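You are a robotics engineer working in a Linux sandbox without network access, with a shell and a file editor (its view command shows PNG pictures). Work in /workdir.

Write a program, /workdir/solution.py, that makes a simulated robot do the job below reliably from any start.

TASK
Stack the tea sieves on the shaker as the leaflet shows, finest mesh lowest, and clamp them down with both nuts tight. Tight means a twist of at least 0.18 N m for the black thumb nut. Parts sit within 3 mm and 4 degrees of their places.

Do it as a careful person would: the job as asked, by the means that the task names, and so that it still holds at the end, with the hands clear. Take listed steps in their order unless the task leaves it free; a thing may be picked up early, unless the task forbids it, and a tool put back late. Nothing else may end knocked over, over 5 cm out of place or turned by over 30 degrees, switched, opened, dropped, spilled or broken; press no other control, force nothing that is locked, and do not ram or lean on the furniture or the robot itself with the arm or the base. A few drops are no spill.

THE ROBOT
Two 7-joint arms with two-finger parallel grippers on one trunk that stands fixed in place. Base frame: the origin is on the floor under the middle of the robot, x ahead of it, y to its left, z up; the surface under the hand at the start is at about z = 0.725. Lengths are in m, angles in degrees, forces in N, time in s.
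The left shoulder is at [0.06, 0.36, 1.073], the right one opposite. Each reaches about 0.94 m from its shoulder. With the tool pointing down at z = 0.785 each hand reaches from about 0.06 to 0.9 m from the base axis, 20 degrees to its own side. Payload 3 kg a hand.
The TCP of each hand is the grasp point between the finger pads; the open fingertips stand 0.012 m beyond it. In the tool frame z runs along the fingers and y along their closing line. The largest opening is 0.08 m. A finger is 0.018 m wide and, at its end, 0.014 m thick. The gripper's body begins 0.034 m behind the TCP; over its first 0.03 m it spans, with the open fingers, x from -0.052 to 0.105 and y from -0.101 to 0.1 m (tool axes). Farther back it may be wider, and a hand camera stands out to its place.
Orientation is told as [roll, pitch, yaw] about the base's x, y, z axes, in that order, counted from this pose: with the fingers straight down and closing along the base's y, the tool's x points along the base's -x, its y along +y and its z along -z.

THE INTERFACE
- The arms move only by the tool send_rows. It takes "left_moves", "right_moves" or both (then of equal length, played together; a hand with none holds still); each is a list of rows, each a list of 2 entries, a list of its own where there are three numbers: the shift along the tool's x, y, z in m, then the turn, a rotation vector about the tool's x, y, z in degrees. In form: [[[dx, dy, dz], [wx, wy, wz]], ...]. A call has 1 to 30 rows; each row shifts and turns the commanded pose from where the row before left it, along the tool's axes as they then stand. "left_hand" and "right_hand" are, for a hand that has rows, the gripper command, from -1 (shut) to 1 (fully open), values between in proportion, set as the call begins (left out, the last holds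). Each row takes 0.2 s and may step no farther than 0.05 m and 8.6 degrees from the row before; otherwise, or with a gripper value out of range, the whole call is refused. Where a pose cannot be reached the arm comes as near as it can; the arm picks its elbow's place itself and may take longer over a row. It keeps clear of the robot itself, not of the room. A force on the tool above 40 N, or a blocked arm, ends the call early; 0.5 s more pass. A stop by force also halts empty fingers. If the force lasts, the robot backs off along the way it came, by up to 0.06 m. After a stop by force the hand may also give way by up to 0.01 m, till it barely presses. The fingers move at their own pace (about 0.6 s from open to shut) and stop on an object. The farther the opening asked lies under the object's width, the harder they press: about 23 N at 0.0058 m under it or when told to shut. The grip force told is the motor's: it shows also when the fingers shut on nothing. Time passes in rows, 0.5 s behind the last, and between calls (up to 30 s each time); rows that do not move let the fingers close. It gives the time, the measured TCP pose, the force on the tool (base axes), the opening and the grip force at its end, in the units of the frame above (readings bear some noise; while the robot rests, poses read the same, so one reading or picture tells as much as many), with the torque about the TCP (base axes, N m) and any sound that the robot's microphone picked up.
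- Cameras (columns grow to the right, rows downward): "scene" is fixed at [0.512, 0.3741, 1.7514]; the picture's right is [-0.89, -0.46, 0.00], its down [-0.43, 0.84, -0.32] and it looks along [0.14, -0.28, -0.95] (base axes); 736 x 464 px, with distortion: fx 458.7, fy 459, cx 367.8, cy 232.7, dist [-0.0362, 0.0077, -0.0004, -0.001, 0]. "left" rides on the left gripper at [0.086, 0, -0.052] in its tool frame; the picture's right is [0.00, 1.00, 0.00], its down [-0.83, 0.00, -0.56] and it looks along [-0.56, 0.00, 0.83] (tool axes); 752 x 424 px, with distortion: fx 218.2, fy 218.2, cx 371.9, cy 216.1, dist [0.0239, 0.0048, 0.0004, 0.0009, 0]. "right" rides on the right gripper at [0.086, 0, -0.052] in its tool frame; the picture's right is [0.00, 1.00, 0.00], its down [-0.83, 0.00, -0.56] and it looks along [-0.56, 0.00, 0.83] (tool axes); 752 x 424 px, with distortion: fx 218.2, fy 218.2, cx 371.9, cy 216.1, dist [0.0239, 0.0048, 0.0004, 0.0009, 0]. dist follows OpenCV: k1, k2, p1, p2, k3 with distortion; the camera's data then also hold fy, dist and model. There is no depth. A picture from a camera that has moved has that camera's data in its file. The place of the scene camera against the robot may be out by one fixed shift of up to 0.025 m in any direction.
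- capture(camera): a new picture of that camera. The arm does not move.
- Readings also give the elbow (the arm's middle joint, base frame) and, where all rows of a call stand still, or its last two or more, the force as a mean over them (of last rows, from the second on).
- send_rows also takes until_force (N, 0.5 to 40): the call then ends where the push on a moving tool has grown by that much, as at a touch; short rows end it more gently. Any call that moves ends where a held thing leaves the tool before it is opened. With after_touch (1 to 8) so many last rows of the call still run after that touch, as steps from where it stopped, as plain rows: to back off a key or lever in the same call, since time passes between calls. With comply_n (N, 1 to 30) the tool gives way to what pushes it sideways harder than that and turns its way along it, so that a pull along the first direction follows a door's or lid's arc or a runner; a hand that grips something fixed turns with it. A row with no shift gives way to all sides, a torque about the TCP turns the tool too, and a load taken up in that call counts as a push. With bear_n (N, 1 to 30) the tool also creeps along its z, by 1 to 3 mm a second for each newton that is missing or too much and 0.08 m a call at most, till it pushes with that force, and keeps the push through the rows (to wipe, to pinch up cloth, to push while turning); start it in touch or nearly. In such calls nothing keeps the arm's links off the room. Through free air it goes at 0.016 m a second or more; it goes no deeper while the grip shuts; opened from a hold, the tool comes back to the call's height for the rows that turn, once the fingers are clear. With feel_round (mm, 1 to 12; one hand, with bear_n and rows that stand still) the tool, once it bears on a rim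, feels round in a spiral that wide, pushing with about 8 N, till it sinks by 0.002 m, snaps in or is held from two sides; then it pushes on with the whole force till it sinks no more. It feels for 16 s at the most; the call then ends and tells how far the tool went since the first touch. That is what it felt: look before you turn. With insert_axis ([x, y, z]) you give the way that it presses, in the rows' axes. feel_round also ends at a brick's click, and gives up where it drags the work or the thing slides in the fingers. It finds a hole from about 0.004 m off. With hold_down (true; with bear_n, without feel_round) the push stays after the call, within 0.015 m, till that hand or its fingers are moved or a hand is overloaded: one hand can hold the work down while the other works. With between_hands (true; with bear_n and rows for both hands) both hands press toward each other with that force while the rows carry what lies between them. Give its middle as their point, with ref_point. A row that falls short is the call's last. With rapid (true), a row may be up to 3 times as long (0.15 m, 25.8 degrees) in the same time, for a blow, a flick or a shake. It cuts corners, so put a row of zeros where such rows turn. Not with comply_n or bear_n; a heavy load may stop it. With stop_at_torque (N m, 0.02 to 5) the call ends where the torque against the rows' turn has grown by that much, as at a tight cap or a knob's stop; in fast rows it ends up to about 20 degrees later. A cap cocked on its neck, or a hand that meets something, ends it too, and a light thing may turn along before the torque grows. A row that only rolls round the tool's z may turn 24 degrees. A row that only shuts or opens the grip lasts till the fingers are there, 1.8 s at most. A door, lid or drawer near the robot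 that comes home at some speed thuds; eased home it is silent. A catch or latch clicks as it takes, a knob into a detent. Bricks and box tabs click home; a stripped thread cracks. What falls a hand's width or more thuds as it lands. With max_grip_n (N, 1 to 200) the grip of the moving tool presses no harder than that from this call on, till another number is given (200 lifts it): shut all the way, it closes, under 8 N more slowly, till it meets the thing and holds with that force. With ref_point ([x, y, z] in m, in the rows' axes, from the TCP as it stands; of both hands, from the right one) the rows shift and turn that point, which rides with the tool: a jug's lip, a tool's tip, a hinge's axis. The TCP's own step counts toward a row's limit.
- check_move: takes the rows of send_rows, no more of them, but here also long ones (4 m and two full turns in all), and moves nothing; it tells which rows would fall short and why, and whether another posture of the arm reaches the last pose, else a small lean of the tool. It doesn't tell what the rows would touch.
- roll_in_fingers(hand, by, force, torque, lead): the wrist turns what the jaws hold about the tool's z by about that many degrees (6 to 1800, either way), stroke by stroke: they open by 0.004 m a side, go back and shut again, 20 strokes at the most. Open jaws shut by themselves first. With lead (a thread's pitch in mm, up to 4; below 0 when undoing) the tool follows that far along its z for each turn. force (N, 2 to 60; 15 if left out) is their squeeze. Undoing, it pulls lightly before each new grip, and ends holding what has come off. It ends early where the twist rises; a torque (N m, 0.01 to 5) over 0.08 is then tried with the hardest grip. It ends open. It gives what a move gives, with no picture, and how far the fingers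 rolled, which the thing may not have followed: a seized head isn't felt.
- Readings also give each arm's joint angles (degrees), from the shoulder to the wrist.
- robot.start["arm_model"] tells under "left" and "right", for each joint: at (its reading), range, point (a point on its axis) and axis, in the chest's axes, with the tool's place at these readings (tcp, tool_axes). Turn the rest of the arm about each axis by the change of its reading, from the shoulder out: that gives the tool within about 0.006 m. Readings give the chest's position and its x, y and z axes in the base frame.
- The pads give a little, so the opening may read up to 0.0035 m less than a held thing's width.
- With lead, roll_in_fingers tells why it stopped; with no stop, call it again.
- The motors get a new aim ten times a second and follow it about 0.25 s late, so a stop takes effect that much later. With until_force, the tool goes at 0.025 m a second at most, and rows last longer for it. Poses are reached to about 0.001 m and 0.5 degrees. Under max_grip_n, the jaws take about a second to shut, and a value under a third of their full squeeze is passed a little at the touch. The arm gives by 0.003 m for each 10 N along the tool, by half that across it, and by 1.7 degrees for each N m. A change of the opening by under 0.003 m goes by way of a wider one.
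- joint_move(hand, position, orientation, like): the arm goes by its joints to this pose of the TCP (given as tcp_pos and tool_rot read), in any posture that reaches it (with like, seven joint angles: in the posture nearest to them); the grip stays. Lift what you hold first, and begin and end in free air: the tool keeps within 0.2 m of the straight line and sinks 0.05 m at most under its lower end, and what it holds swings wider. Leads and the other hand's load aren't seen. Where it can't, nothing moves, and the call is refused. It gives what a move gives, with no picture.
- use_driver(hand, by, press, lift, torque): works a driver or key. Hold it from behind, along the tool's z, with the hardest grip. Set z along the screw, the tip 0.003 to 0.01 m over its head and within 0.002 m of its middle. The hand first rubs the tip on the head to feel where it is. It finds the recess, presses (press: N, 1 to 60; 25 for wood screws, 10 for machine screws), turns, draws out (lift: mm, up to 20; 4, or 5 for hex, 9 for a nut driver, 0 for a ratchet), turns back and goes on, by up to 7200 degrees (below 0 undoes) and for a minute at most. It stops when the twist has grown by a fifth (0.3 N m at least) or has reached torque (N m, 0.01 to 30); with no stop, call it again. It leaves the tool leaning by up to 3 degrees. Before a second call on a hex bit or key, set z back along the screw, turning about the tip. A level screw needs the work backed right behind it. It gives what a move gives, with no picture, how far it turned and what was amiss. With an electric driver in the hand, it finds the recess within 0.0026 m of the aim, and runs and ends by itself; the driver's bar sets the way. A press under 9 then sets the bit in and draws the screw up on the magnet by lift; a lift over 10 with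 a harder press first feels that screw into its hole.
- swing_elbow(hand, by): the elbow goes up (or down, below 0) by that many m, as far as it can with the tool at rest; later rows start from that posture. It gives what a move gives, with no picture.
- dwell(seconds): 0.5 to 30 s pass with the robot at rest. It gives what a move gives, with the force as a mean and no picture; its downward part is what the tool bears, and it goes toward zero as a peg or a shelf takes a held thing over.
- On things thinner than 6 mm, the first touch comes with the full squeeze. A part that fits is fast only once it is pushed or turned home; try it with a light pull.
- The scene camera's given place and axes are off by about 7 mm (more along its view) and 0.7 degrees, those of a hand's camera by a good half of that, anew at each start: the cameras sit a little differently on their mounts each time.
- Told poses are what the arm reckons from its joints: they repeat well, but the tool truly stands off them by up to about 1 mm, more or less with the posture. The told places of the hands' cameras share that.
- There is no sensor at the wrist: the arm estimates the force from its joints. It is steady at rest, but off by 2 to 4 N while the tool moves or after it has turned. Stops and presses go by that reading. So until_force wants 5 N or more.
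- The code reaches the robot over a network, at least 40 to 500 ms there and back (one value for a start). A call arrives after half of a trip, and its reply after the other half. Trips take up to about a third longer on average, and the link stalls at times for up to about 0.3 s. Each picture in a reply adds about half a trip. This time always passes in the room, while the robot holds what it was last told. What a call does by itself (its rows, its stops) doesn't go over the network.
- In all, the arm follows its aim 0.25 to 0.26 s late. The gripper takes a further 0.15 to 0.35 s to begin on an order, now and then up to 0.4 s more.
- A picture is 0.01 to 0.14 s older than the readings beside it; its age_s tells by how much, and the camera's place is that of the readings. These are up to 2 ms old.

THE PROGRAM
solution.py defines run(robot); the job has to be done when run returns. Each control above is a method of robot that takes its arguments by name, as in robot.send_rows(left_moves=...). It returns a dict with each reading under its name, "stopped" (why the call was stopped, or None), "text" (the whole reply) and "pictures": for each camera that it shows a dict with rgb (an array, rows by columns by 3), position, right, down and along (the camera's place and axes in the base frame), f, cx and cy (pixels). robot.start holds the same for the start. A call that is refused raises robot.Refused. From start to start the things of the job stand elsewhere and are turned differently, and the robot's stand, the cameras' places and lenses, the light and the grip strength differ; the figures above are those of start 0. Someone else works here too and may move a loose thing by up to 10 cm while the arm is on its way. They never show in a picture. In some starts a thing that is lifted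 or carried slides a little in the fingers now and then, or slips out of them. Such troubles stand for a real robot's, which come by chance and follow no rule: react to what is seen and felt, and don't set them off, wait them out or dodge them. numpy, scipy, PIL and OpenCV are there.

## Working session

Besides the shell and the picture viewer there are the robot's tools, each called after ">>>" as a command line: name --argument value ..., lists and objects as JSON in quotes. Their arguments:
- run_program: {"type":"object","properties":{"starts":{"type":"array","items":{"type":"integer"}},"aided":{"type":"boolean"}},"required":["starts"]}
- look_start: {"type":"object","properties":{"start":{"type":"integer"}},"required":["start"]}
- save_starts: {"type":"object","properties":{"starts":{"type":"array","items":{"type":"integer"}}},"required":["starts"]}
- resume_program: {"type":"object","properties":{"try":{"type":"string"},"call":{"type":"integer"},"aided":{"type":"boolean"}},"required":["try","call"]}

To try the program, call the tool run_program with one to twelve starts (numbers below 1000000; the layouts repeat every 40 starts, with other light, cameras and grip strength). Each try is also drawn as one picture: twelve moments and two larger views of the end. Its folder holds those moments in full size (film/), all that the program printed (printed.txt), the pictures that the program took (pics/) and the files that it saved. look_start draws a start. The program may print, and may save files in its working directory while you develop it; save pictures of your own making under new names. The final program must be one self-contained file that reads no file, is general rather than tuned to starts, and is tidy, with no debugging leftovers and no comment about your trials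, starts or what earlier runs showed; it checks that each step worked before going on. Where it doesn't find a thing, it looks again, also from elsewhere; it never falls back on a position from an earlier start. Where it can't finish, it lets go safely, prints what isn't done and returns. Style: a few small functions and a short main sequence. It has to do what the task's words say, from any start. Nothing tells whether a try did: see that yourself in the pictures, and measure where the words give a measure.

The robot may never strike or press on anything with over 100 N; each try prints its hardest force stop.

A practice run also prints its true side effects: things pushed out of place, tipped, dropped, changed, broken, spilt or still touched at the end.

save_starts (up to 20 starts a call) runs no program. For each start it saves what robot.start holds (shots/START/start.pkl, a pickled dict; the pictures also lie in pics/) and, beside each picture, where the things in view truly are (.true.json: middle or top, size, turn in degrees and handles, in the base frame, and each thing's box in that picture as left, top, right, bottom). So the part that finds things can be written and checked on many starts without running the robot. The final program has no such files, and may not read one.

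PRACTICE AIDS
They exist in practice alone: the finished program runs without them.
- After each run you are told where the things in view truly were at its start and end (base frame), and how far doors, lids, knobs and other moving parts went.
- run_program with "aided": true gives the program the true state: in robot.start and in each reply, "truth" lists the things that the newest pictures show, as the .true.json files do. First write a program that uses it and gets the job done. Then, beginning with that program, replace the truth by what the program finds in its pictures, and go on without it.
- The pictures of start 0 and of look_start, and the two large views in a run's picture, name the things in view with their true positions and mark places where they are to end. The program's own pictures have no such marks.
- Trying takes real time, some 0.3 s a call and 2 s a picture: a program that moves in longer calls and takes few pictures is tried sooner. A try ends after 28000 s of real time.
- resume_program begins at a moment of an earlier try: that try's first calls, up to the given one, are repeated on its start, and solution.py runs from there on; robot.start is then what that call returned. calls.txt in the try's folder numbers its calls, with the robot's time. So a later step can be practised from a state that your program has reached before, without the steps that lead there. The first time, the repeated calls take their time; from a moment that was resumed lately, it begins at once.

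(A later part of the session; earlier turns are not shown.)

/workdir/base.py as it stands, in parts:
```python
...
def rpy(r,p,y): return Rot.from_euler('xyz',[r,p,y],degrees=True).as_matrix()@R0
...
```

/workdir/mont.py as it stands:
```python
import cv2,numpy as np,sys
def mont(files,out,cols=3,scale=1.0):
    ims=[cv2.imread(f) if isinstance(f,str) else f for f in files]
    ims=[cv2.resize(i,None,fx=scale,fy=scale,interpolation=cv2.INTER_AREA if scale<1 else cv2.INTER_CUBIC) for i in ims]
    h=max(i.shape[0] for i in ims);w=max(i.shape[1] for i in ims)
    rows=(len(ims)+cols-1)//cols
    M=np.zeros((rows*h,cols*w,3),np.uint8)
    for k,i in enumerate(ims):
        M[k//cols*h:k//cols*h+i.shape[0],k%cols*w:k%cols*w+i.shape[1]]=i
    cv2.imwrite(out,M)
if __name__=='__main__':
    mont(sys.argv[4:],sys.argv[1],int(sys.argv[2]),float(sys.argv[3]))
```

>>> run_program --starts '[6]' --aided true

```text
start 6: the program ran to its end; ended at 51 s after 63 calls; force stops 0; side effects: none; picture: runs/006_start6/film.png
truly, at the start (base frame, m): sieve pan middle [0.475, -0.27, 0.752], turned -90.0 degrees; blue sieve middle [0.62, -0.27, 0.752], turned -90.0 degrees; green sieve middle [0.64, 0.361, 0.752], turned -63.0 degrees; yellow sieve middle [0.444, 0.383, 0.752], turned -122.0 degrees; red sieve middle [0.62, -0.14, 0.752], turned -90.0 degrees; sieve lid middle [0.475, -0.135, 0.747], turned -90.0 degrees; clamp bar middle [0.379, -0.159, 0.73], turned -88.0 degrees; black thumb nut middle [0.461, 0.215, 0.741], turned -123.0 degrees; black thumb nut middle [0.672, 0.212, 0.741], turned -167.0 degrees; shaker base middle [0.6, 0.04, 0.854], turned -90.0 degrees; sieve set board middle [0.55, 0.04, 0.729], turned -90.0 degrees; folded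 teal t-shirt middle [0.574, -0.519, 0.754], turned -89.0 degrees; folded teal t-shirt middle [0.591, -0.514, 0.734], turned -91.0 degrees; sieve leaflet middle [0.877, 0.108, 0.858], turned -98.0 degrees
truly, at the end (base frame, m): sieve pan middle [0.475, -0.27, 0.752], turned -90.0 degrees; blue sieve middle [0.62, -0.27, 0.752], turned -90.0 degrees; green sieve middle [0.64, 0.361, 0.752], turned -63.0 degrees; yellow sieve middle [0.444, 0.383, 0.752], turned -122.0 degrees; red sieve middle [0.62, -0.14, 0.752], turned -90.0 degrees; sieve lid middle [0.475, -0.135, 0.747], turned -90.0 degrees; clamp bar middle [0.379, -0.159, 0.73], turned -88.0 degrees; black thumb nut middle [0.461, 0.215, 0.741], turned -123.0 degrees; black thumb nut middle [0.672, 0.212, 0.741], turned -167.0 degrees; sieve set board middle [0.55, 0.04, 0.729], turned -90.0 degrees; shaker base middle [0.6, 0.04, 0.854], turned -90.0 degrees; folded teal t-shirt middle [0.574, -0.519, 0.754], turned -89.0 degrees; folded teal t-shirt middle [0.591, -0.514, 0.734], turned -91.0 degrees
every row is in reach
0.82 0.74 every row is in reach
0.82 0.97 every row is in reach
0.84 0.74 every row is in reach
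0.84 0.97 every row is in reach
0.85 0.74 every row is in reach
0.85 0.97 every row is in reach
0.86 0.74 left hand would fall short: row 1 (row 1: the arm is stretched; short by 0.004 m and 0.0 degrees; no clear posture reaches the last pose from here; it does with the tool turned by [0.0, -30.0, 0.0] degrees about the base axes)
0.86 0.97 every row is in reach
0.87 0.74 left hand would fall short: row 1 (row 1: the arm is stretched; short by 0.015 m and 0.0 degrees; no clear posture reaches the last pose from here; it does with the tool turned by [0.0, -30.0, 0.0] degrees about the base axes)
0.87 0.97 left hand would fall short: row 1 (row 1: the arm is stretched; short by 0.011 m and 0.0 degrees; no clear posture reaches the last pose from here; it does with the tool turned by [21.0, -21.0, 0.0] degrees about the base axes)
0 [0.5992 0.0403 0.9993] [0.0, 0.0, 0.0] [16.3, 18.1, 15.7, 106.1, -5.7, 56.7, 34.4] [270.0, -90.0]
1 [0.6005 0.0399 1.0007] [0.0, 0.0, 80.1] [25.3, 17.6, 5.9, 105.7, -2.1, 56.8, 112.1] [350.0, -10.0]
2 [0.6007 0.0397 1.0001] [0.3, 14.9, -0.1] [14.8, 26.4, 16.6, 91.8, 0.0, 75.9, 30.4] [270.0, -90.0]
3 [0.5994 0.0404 1.    ] [0.1, 0.0, -89.8] [5.3, 19.4, 27.8, 105.9, -10.6, 57.1, -52.2] [180.0, -180.0]
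4 [0.6002 0.0399 0.9995] [0.3, -0.2, -170.2] [-4.5, 22.0, 38.9, 105.5, -15.6, 58.0, -129.5] [100.0, -260.0]
5 [0.6006 0.0402 0.9997] [0.0, 15.0, -90.1] [13.6, 24.1, 23.8, 97.0, -22.8, 71.4, -44.4] [180.0, -170.0]
6 [0.5001 0.0391 1.0007] [-0.1, 0.1, 0.0] [16.8, 4.3, 19.5, 124.4, -1.7, 51.5, 37.3] [250.0, -80.0]
7 [0.4998 0.0405 0.8796] [-0.1, 0.1, 0.0] [18.3, 17.0, 17.4, 128.6, -8.5, 35.5, 41.9] [280.0, -80.0]
8 [0.4598 0.2098 0.8014] [0.0, 0.1, 0.0] [5.9, 15.1, 12.2, 150.1, -11.6, 15.5, 29.0] [280.0, -140.0]
9 [0.4599 0.2102 0.7648] [0.2, 0.0, 0.0] [10.0, 21.9, 7.2, 148.3, -16.3, 10.4, 32.8] [280.0, -150.0]
10 [0.4201 0.2102 0.7646] [-0.2, -10.0, 0.2] [39.9, 21.9, -20.0, 158.4, -24.0, -9.4, 46.0] [310.0, -160.0]
11 [0.4399 0.3794 0.8215] [0.0, -0.2, 0.2] [2.3, 6.0, -4.8, 159.4, 1.9, 14.5, -4.1] [250.0, -130.0]
12 [0.53   0.36   0.7993] [0.1, -19.9, -0.1] [-1.5, 21.6, 2.8, 152.1, 6.0, -13.6, -5.2] [290.0, -200.0]
13 [ 0.39   -0.1001  0.8416] [-0.2, 0.2, 0.0] [62.7, 24.1, -8.1, 123.8, 6.7, 32.5, 49.6] [300.0, -100.0]
14 [ 0.4503 -0.1399  0.7998] [-0.2, 0.2, 0.0] [60.2, 37.9, -8.4, 107.3, 9.3, 35.5, 45.9] [290.0, -100.0]
```

```bash
cd /workdir; python3 - <<'E'
import cv2,glob,pickle
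from mont import mont
ims=[pickle.load(open(f,'rb'))['pictures']['left']['rgb'][::-1,::-1,::-1].copy() for f in sorted(glob.glob('runs/006_start6/c*.pkl'))]
mont(ims[:8],'v/a.png',3,0.85)
mont(ims[8:14],'v/b.png',2,1.3)
E
```

```text
(no output)
```

View /workdir/v/a.png

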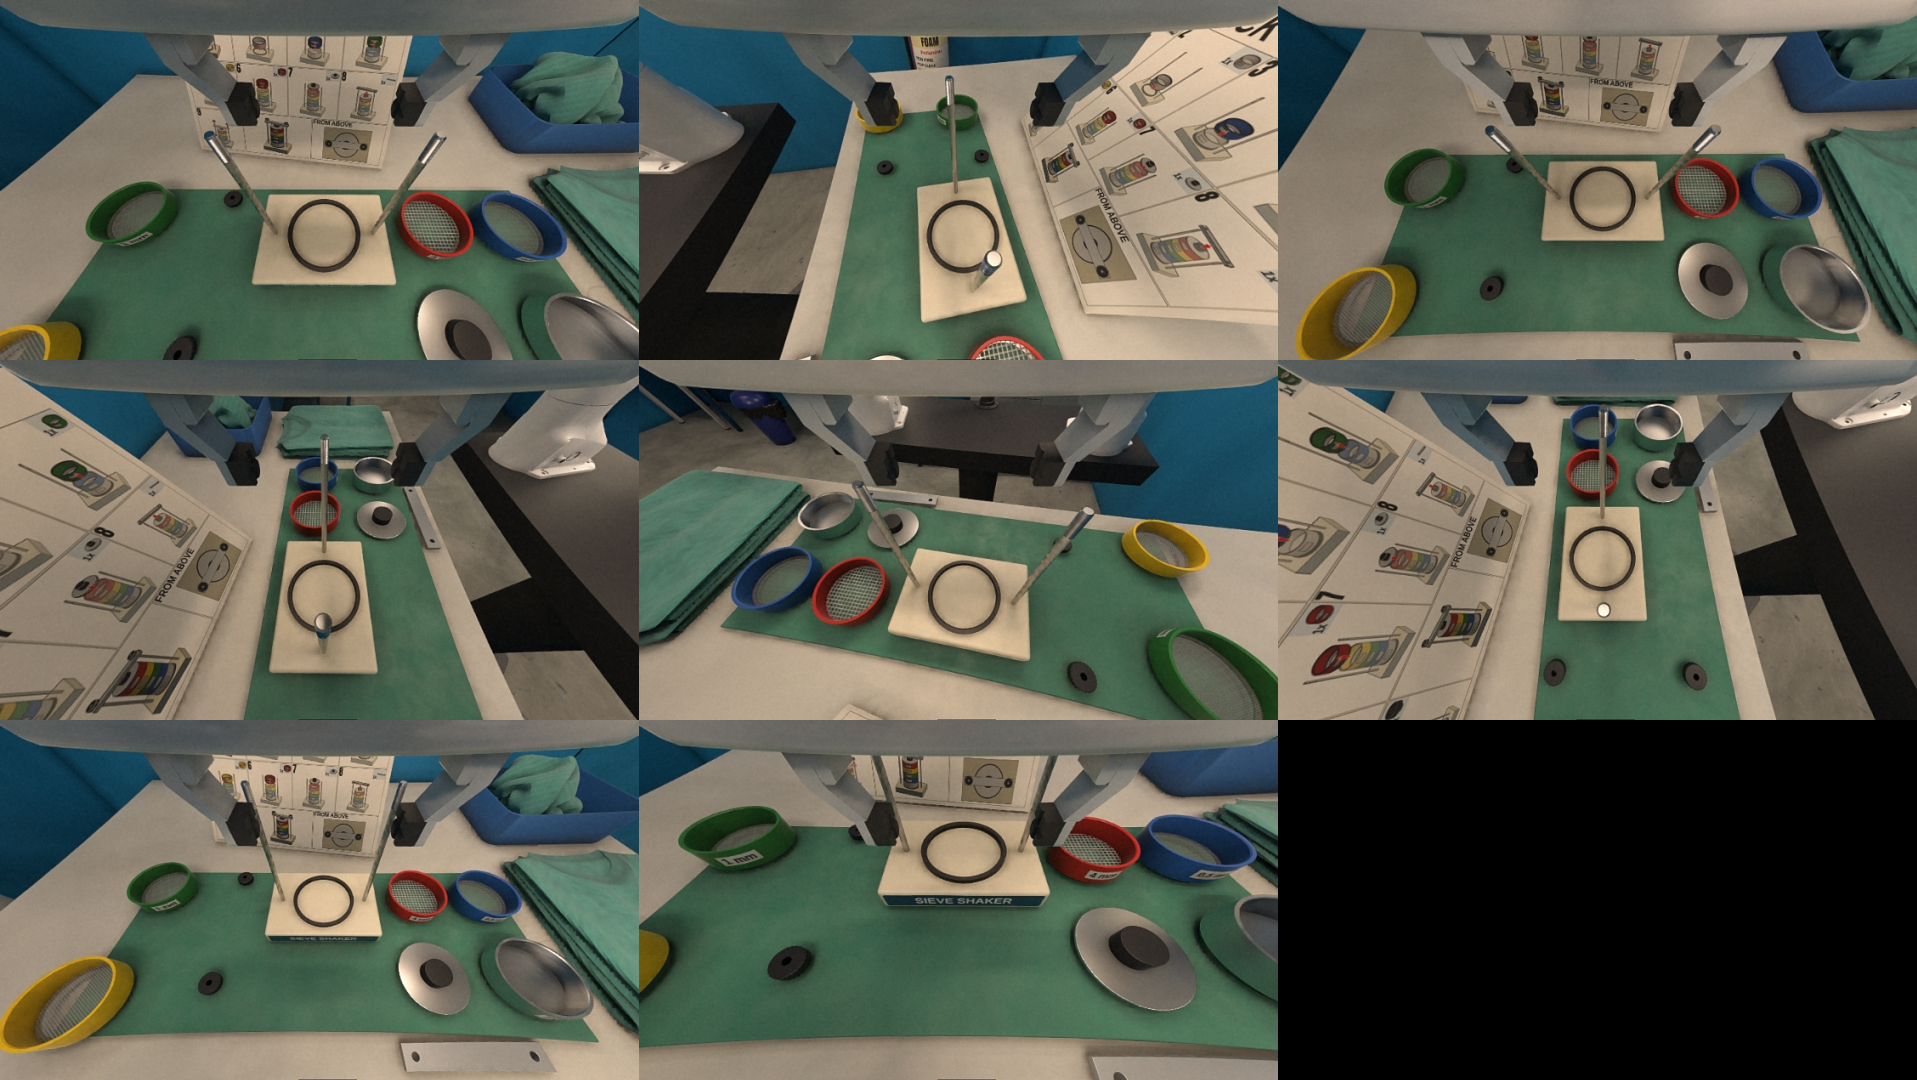

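View /workdir/v/b.png

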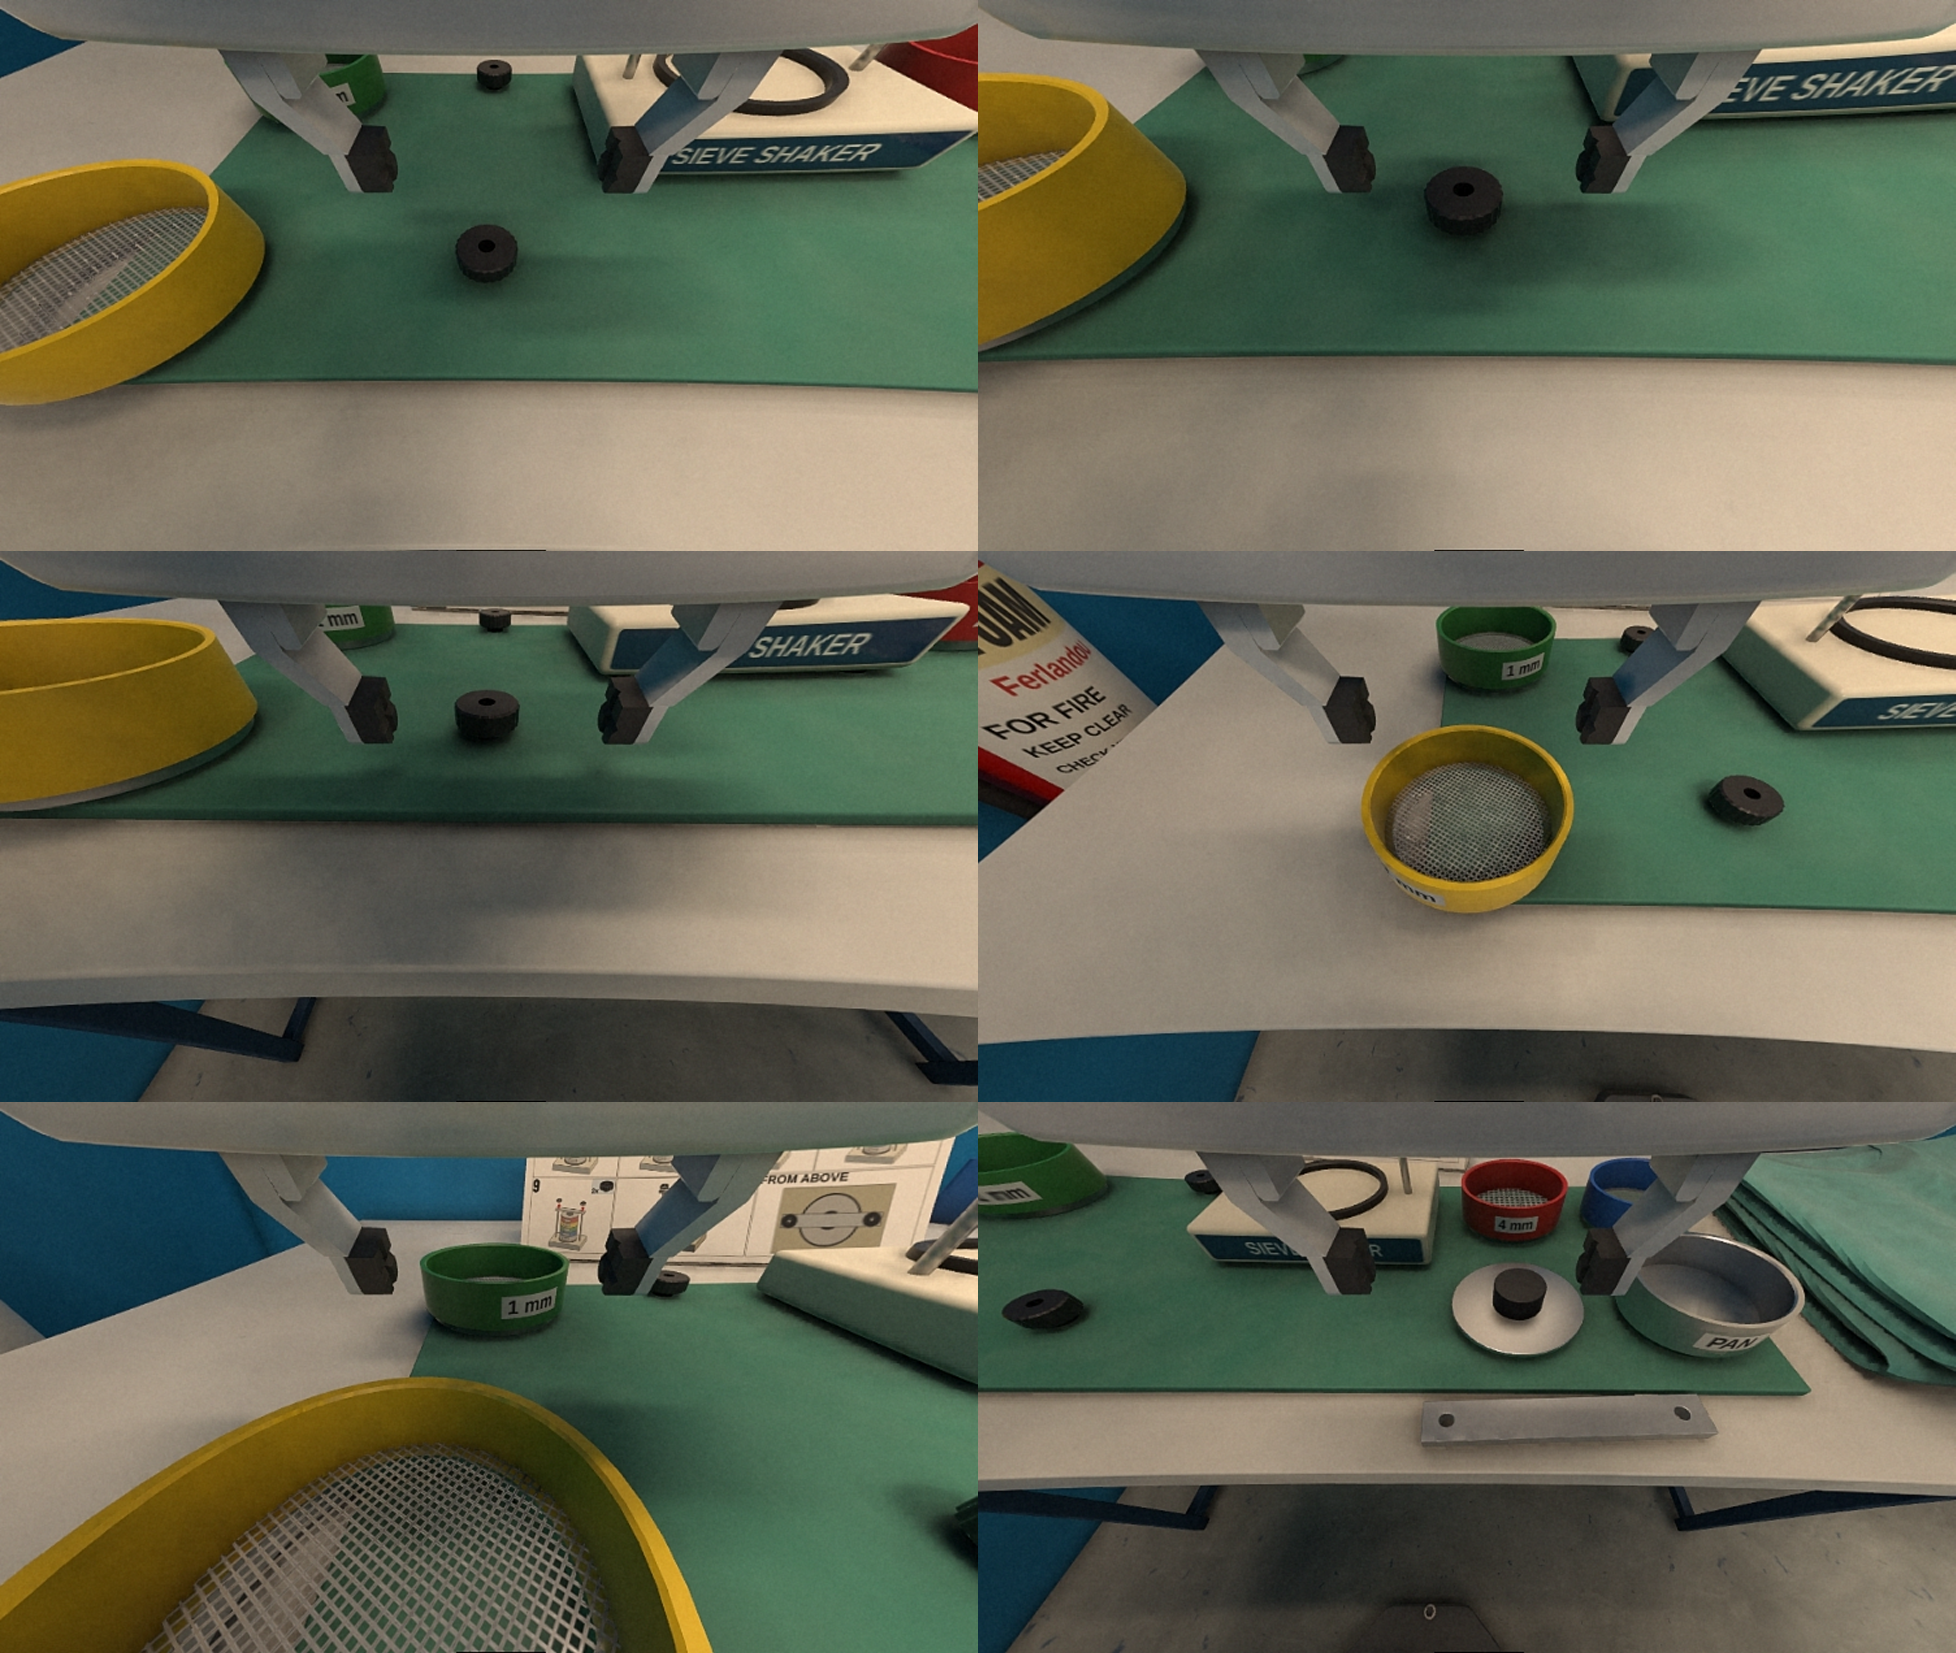

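```bash
cd /workdir; python3 - <<'E'
import cv2,glob,pickle,numpy as np
from mont import mont
ims=[pickle.load(open(f,'rb'))['pictures']['left']['rgb'][::-1,::-1,::-1].copy() for f in sorted(glob.glob('runs/006_start6/c*.pkl'))]
def z(i,x,y,w=120,h=90,g=0.7): return cv2.resize((255*(ims[i][y:y+h,x:x+w]/255.)**g).astype(np.uint8),(640,480),interpolation=cv2.INTER_CUBIC)
mont([z(0,320,230),z(7,320,110),z(10,315,85,g=.5),z(9,315,110,g=.5),z(12,320,100),z(13,355,110),z(1,360,260),z(0,450,140),z(13,330,200)],'v/a.png',3,1)
E
```

```text
(no output)
```

View /workdir/v/a.png

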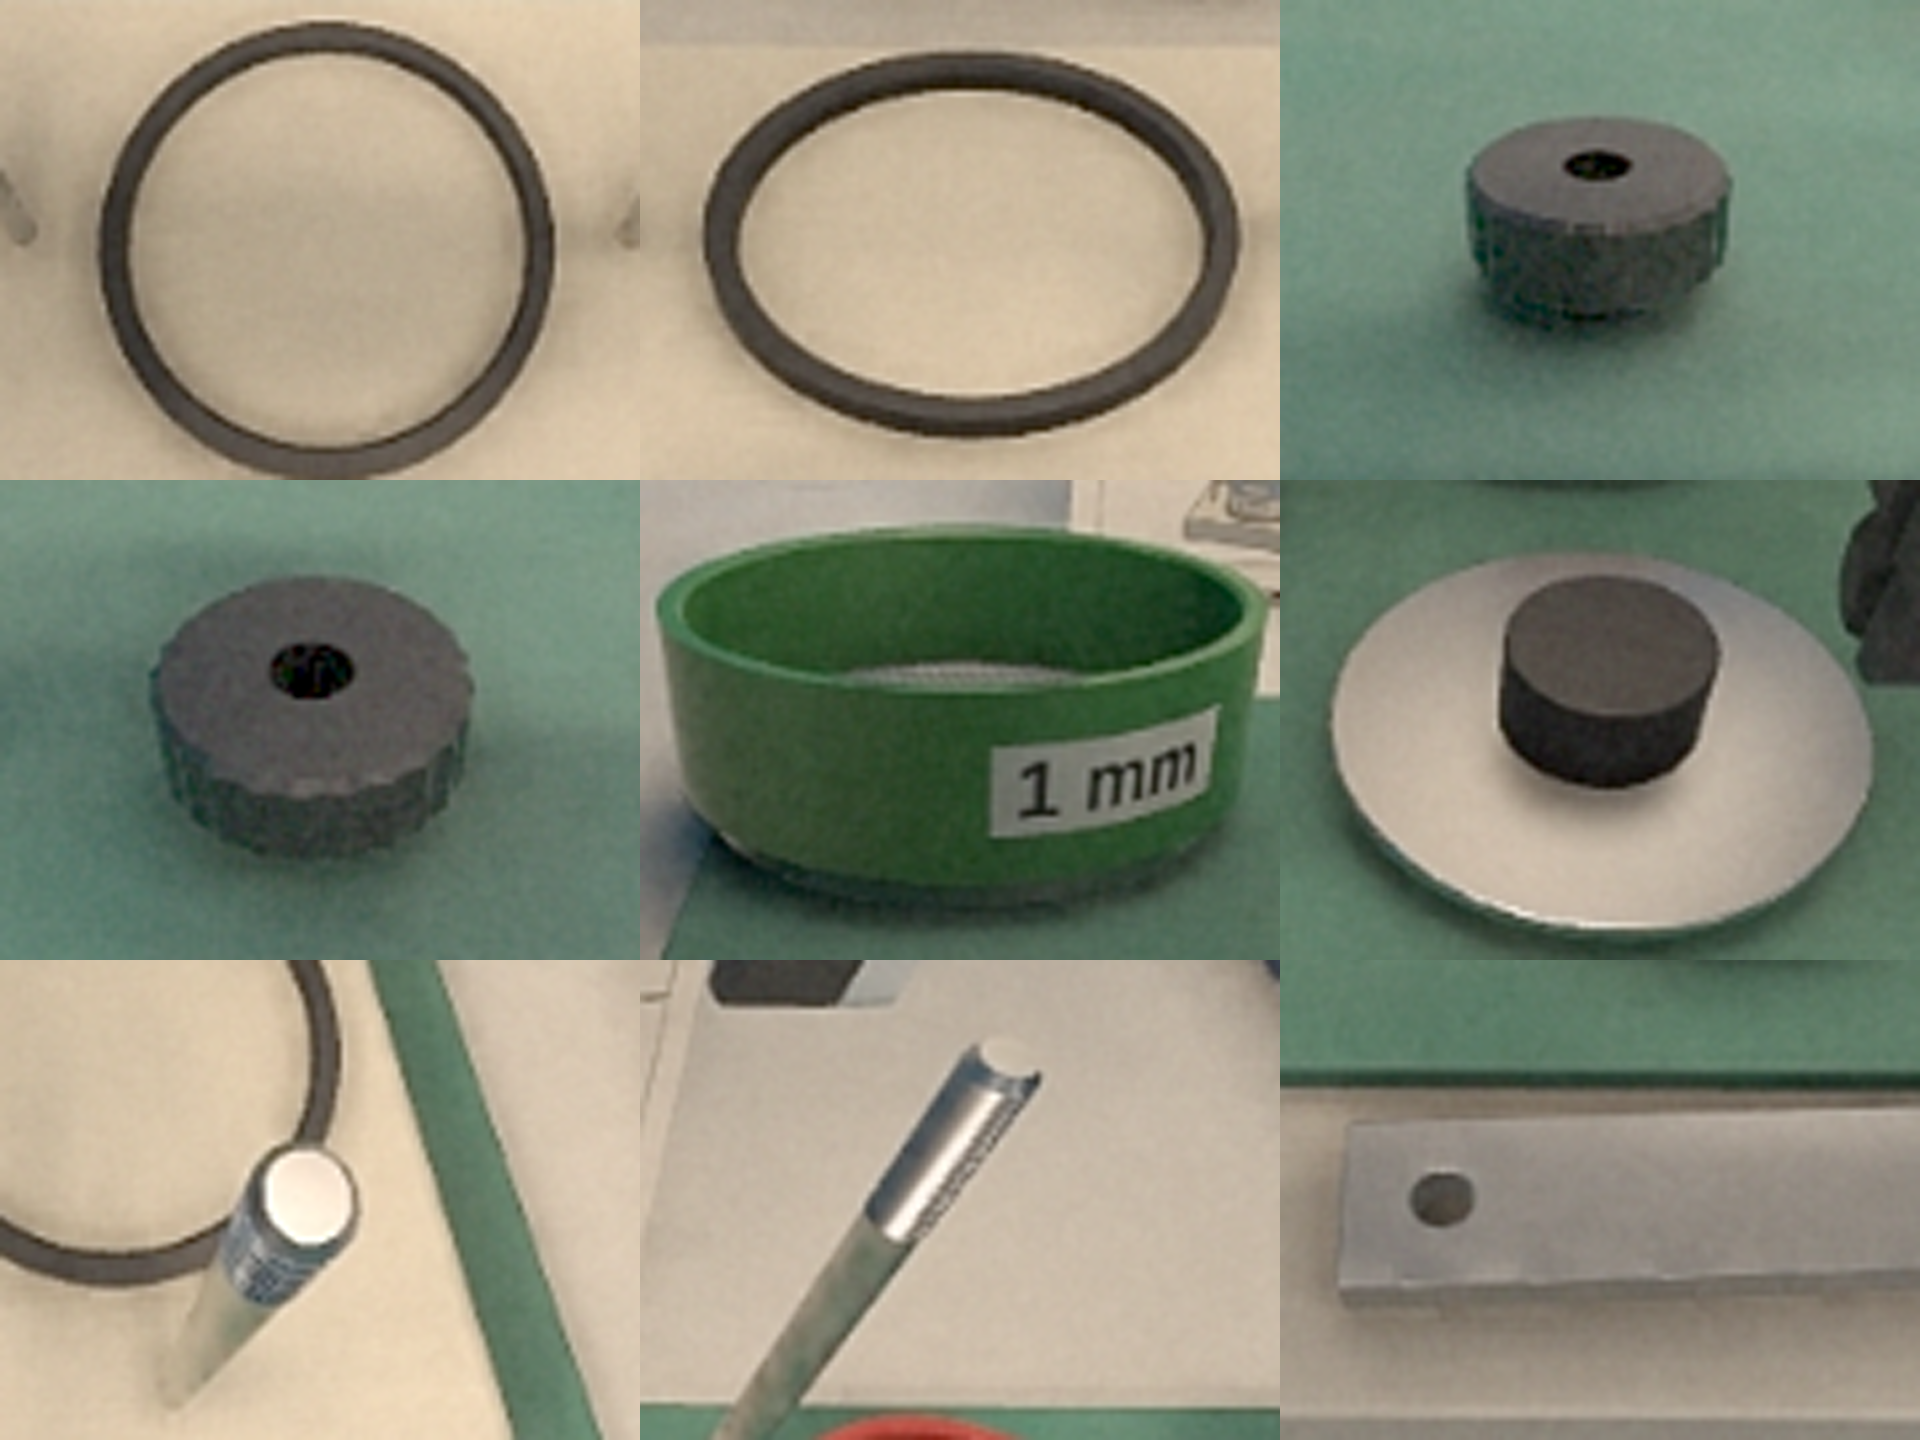

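```bash
cd /workdir; cat > vis.py <<'E'
import numpy as np, cv2, pickle, glob
from scipy.spatial.transform import Rotation as Rot
from scipy.optimize import least_squares
from scipy.ndimage import map_coordinates
class View:
    def __init__(s,pic,corr=np.zeros(6)):
        s.pic=pic; s.rgb=pic['rgb'].astype(np.float32); s.corr=np.array(corr,float)
        A=np.array([pic['right'],pic['down'],pic['along']]).T
        u,_,vt=np.linalg.svd(A); s.A0=u@vt; s.c0=np.array(pic['position'])
        s.gray=s.rgb.mean(2)
    def pose(s,corr=None):
        corr=s.corr if corr is None else corr
        return s.c0+s.A0@corr[:3], s.A0@Rot.from_rotvec(corr[3:6]).as_matrix()
    def proj(s,P,corr=None):
        c,A=s.pose(corr); q=(np.atleast_2d(P)-c)@A
        x,y=q[:,0]/q[:,2],q[:,1]/q[:,2]; r2=x*x+y*y; k1,k2,p1,p2,k3=s.pic['dist']
        k=1+r2*(k1+r2*(k2+r2*k3))
        return np.stack([s.pic['f']*(x*k+2*p1*x*y+p2*(r2+2*x*x))+s.pic['cx'], s.pic['fy']*(y*k+p1*(r2+2*y*y)+2*p2*x*y)+s.pic['cy']],1)
    def ray(s,uv):
        p=s.pic; K=np.array([[p['f'],0,p['cx']],[0,p['fy'],p['cy']],[0,0,1]])
        q=cv2.undistortPointsIter(np.array(uv,float).reshape(-1,1,2),K,np.array(p['dist'],float),None,None,(3,20,1e-6))[:,0]
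        c,A=s.pose(); return c,np.c_[q,np.ones(len(q))]@A.T
    def onz(s,uv,z):
        c,d=s.ray(uv); return c+d*((z-c[2])/d[:,2:3])
def circ(r,z,n=72):
    a=np.arange(n)*2*np.pi/n; u=np.c_[np.cos(a),np.sin(a),0*a]
    return r*u+[0,0,z],u
def draw(v,Ps,box=None,k=4,g=0.7,flip=True):
    uv=[v.proj(P) for P in Ps]; al=np.vstack(uv)
    if box is None: box=np.r_[al.min(0)-15,al.max(0)+15]
    x0,y0,x1,y1=np.clip(np.round(box),0,[750,422,752,424]).astype(int)
    im=(255*(v.rgb[y0:y1,x0:x1,::-1]/255)**g).astype(np.uint8); im=cv2.resize(im,None,fx=k,fy=k,interpolation=cv2.INTER_CUBIC)
    for j,q in enumerate(uv):
        for x,y in q:
            if abs(x)<5000 and abs(y)<5000: cv2.circle(im,(int(round((x-x0+.5)*k-.5)),int(round((y-y0+.5)*k-.5))),1,[(0,0,255),(255,0,255),(255,255,0),(0,255,255),(255,0,0)][j%5],-1)
    return im[::-1,::-1].copy() if flip else im
E
cat > cal1.py <<'E'
from vis import *
from mont import mont
V=[View(pickle.load(open(f,'rb'))['pictures']['left']) for f in sorted(glob.glob('runs/006_start6/c*.pkl'))]
# x: corr6, cx,cy,ztop, ro, ri, h, ri_bottom, dcx,dcy
def model(x,v,sel=None):
    c=np.array([x[6],x[7],x[8]]); _,u=circ(1,0,120)
    cam=v.c0-c
    if sel is None:
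        f=((cam-0.055*u)*u).sum(1)>0
        sel=f
    Po=c+u*x[9]+np.outer(sel,[0,0,-x[11]])
    Pi=np.where(sel[:,None],c+u*x[10],c+u*x[12]+[0,0,-x[11]])
    return np.vstack([Po,Pi]),np.vstack([u,-u]),sel
x=np.array([0,0,0,0,0,0,0.6,0.04,0.768,0.056,0.05,0.005,0.049,0,0,0])
vs=V[:8]
def pr(v,P,x):
    q=v.proj(P,x[:6]); return (q-[372,216])*(1+x[15])+[372,216]+x[13:15]
import sys
for w in (8,5,3,2,2):
    obs=[]
    for v in vs:
        P,N,sel=model(x,v); q=pr(v,P,x); t=pr(v,P+1e-4*np.cross([0,0,1],N),x)-q; n=np.c_[t[:,1],-t[:,0]]; n/=np.linalg.norm(n,axis=1)[:,None]
        n*=np.sign(((pr(v,P+1e-4*N,x)-q)*n).sum(1))[:,None]
        s=np.arange(-w,w+.01,.25); pts=q[:,None]+s[None,:,None]*n[:,None]
        g=map_coordinates(v.gray,[pts[...,1]+.5*n[:,None,1],pts[...,0]+.5*n[:,None,0]],order=3)-map_coordinates(v.gray,[pts[...,1]-.5*n[:,None,1],pts[...,0]-.5*n[:,None,0]],order=3)
        i=g.argmax(1).clip(1,len(s)-2); r=np.arange(len(i)); a,b,c=g[r,i-1],g[r,i],g[r,i+1]
        d=s[i]+.25*np.clip(.5*(a-c)/(a-2*b+c-1e-9),-1,1); ok=b>25
        obs.append((sel,q+d[:,None]*n,n,ok))
    def res(x):
        return np.concatenate([((pr(v,model(x,v,sel)[0],x)-e)*n).sum(1)[ok] for v,(sel,e,n,ok) in zip(vs,obs)]+[x[13:16]*(1e4 if len(sys.argv)<2 else 0)*np.array([1,1,100])])
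    r=least_squares(res,x,loss='cauchy',f_scale=max(.3,w/8),x_scale=np.r_[np.full(13,1e-3),1,1,1e-3]); x=r.x
    print(np.round(x[:3]*1e3,2),np.round(np.degrees(x[3:6]),2),np.round(x[6:13]*1e3,2),x[13:].round(3),np.median(abs(r.fun)))
for v,(sel,e,n,ok) in zip(vs,obs):
    d=((pr(v,model(x,v,sel)[0],x)-e)*n).sum(1); ok=ok&(abs(d)<1); print(ok.sum(),np.linalg.lstsq(n[ok],d[ok])[0].round(2),d[ok].std().round(2))
np.save('corr6.npy',x[:6])
for v in V: v.corr=x[:6]
mont([draw(v,[model(x,v)[0]]) for v in vs],'v/a.png',4)
E
python3 cal1.py 1; python3 cal1.py
```

```text
[  0.56   0.47 -10.06] [ 0.09 -0.1  -0.35] [598.96  40.42 773.87  56.03  49.51   5.35  49.24] [-2.156 -1.514 -0.004] 0.1117754600304458
[  0.45   0.34 -10.19] [ 0.04  0.27 -0.34] [598.97  40.41 773.88  56.1   49.59   5.38  49.32] [-0.765 -1.386 -0.004] 0.11256668334221104
[  0.49   0.26 -10.15] [ 0.02  0.27 -0.33] [598.97  40.4  773.91  56.09  49.59   5.42  49.33] [-0.736 -1.359 -0.004] 0.1106200033475714
[  0.5    0.21 -10.15] [ 0.    0.26 -0.34] [598.97  40.4  773.94  56.08  49.58   5.45  49.33] [-0.76  -1.338 -0.004] 0.10919505772440852
[  0.5    0.21 -10.15] [ 0.    0.26 -0.34] [598.97  40.4  773.94  56.08  49.58   5.45  49.33] [-0.758 -1.338 -0.004] 0.10919276859279783
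240 [-0.09  0.08] 0.14
223 [ 0.18 -0.09] 0.21
240 [0.09 0.15] 0.17
225 [-0.07 -0.01] 0.12
240 [-0.04  0.01] 0.13
240 [ 0.08 -0.13] 0.15
240 [-0.11  0.03] 0.14
240 [-0.02  0.02] 0.22
[  0.35   1.35 -11.64] [-0.16  0.49 -0.35] [598.93  40.42 774.45  55.91  49.39   5.39  49.15] [-0. -0.  0.] 0.1250149294926137
[  0.38   1.13 -11.66] [-0.2   0.48 -0.33] [598.94  40.41 774.41  55.98  49.48   5.41  49.24] [-0. -0.  0.] 0.1159828061872026
[  0.4    1.   -11.64] [-0.22  0.48 -0.33] [598.95  40.4  774.41  55.98  49.47   5.44  49.24] [-0. -0.  0.] 0.11352982550720815
[  0.4    0.92 -11.63] [-0.23  0.47 -0.33] [598.95  40.4  774.42  55.97  49.47   5.47  49.24] [-0. -0.  0.] 0.11289028868666237
[  0.4    0.92 -11.63] [-0.23  0.47 -0.33] [598.95  40.4  774.42  55.97  49.47   5.47  49.24] [-0. -0.  0.] 0.11265326514145946
240 [-0.09  0.04] 0.14
222 [ 0.21 -0.11] 0.22
240 [0.09 0.14] 0.16
225 [-0.08 -0.02] 0.13
240 [-0.04  0.  ] 0.12
240 [ 0.06 -0.12] 0.15
240 [-0.11  0.18] 0.19
240 [-0.01 -0.03] 0.25
```

```bash
cd /workdir; python3 - <<'E'
from base import *
from mont import mont
ims=[]
for s in range(40):
    st=pickle.load(open(f'shots/{s}/start.pkl','rb'))
    for a in ('left','right'):
        p=st['pictures'][a]; R=rpy(*st[a+'_tool_rot'])
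        if s<5: print(s,a,(R.T@(p['position']-st[a+'_tcp_pos'])).round(4),(R.T@p['along']).round(3),p['f'],p['fy'],p['cx'],p['cy'],p['dist'])
        if s<18: ims.append(p['rgb'][::-1,::-1,::-1].copy())
mont(ims[:24],'v/a.png',4,0.65)
E
```

```text
0 left [ 0.0863  0.0012 -0.052 ] [-0.562 -0.001  0.827] 218.2 218.2 371.9 216.1 [0.0239 0.0048 0.0004 0.0009 0.    ]
0 right [ 0.0859 -0.0004 -0.0525] [-0.563 -0.001  0.827] 218.2 218.2 371.9 216.1 [0.0239 0.0048 0.0004 0.0009 0.    ]
1 left [ 0.0876  0.0007 -0.052 ] [-0.561  0.     0.828] 218.2 218.2 371.9 216.1 [0.0239 0.0048 0.0004 0.0009 0.    ]
1 right [ 0.0857  0.0004 -0.0521] [-0.561  0.001  0.828] 218.2 218.2 371.9 216.1 [0.0239 0.0048 0.0004 0.0009 0.    ]
2 left [ 0.0872  0.0001 -0.052 ] [-0.564  0.     0.826] 218.2 218.2 371.9 216.1 [0.0239 0.0048 0.0004 0.0009 0.    ]
2 right [ 0.0863  0.0007 -0.0522] [-0.563  0.     0.826] 218.2 218.2 371.9 216.1 [0.0239 0.0048 0.0004 0.0009 0.    ]
3 left [ 0.0863  0.0008 -0.0518] [-0.562  0.     0.827] 218.2 218.2 371.9 216.1 [0.0239 0.0048 0.0004 0.0009 0.    ]
3 right [ 0.086  -0.0001 -0.0522] [-0.561 -0.001  0.828] 218.2 218.2 371.9 216.1 [0.0239 0.0048 0.0004 0.0009 0.    ]
4 left [ 0.0856  0.     -0.052 ] [-0.563 -0.     0.826] 218.2 218.2 371.9 216.1 [0.0239 0.0048 0.0004 0.0009 0.    ]
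4 right [ 0.0863 -0.0003 -0.0526] [-0.562 -0.001  0.827] 218.2 218.2 371.9 216.1 [0.0239 0.0048 0.0004 0.0009 0.    ]
```

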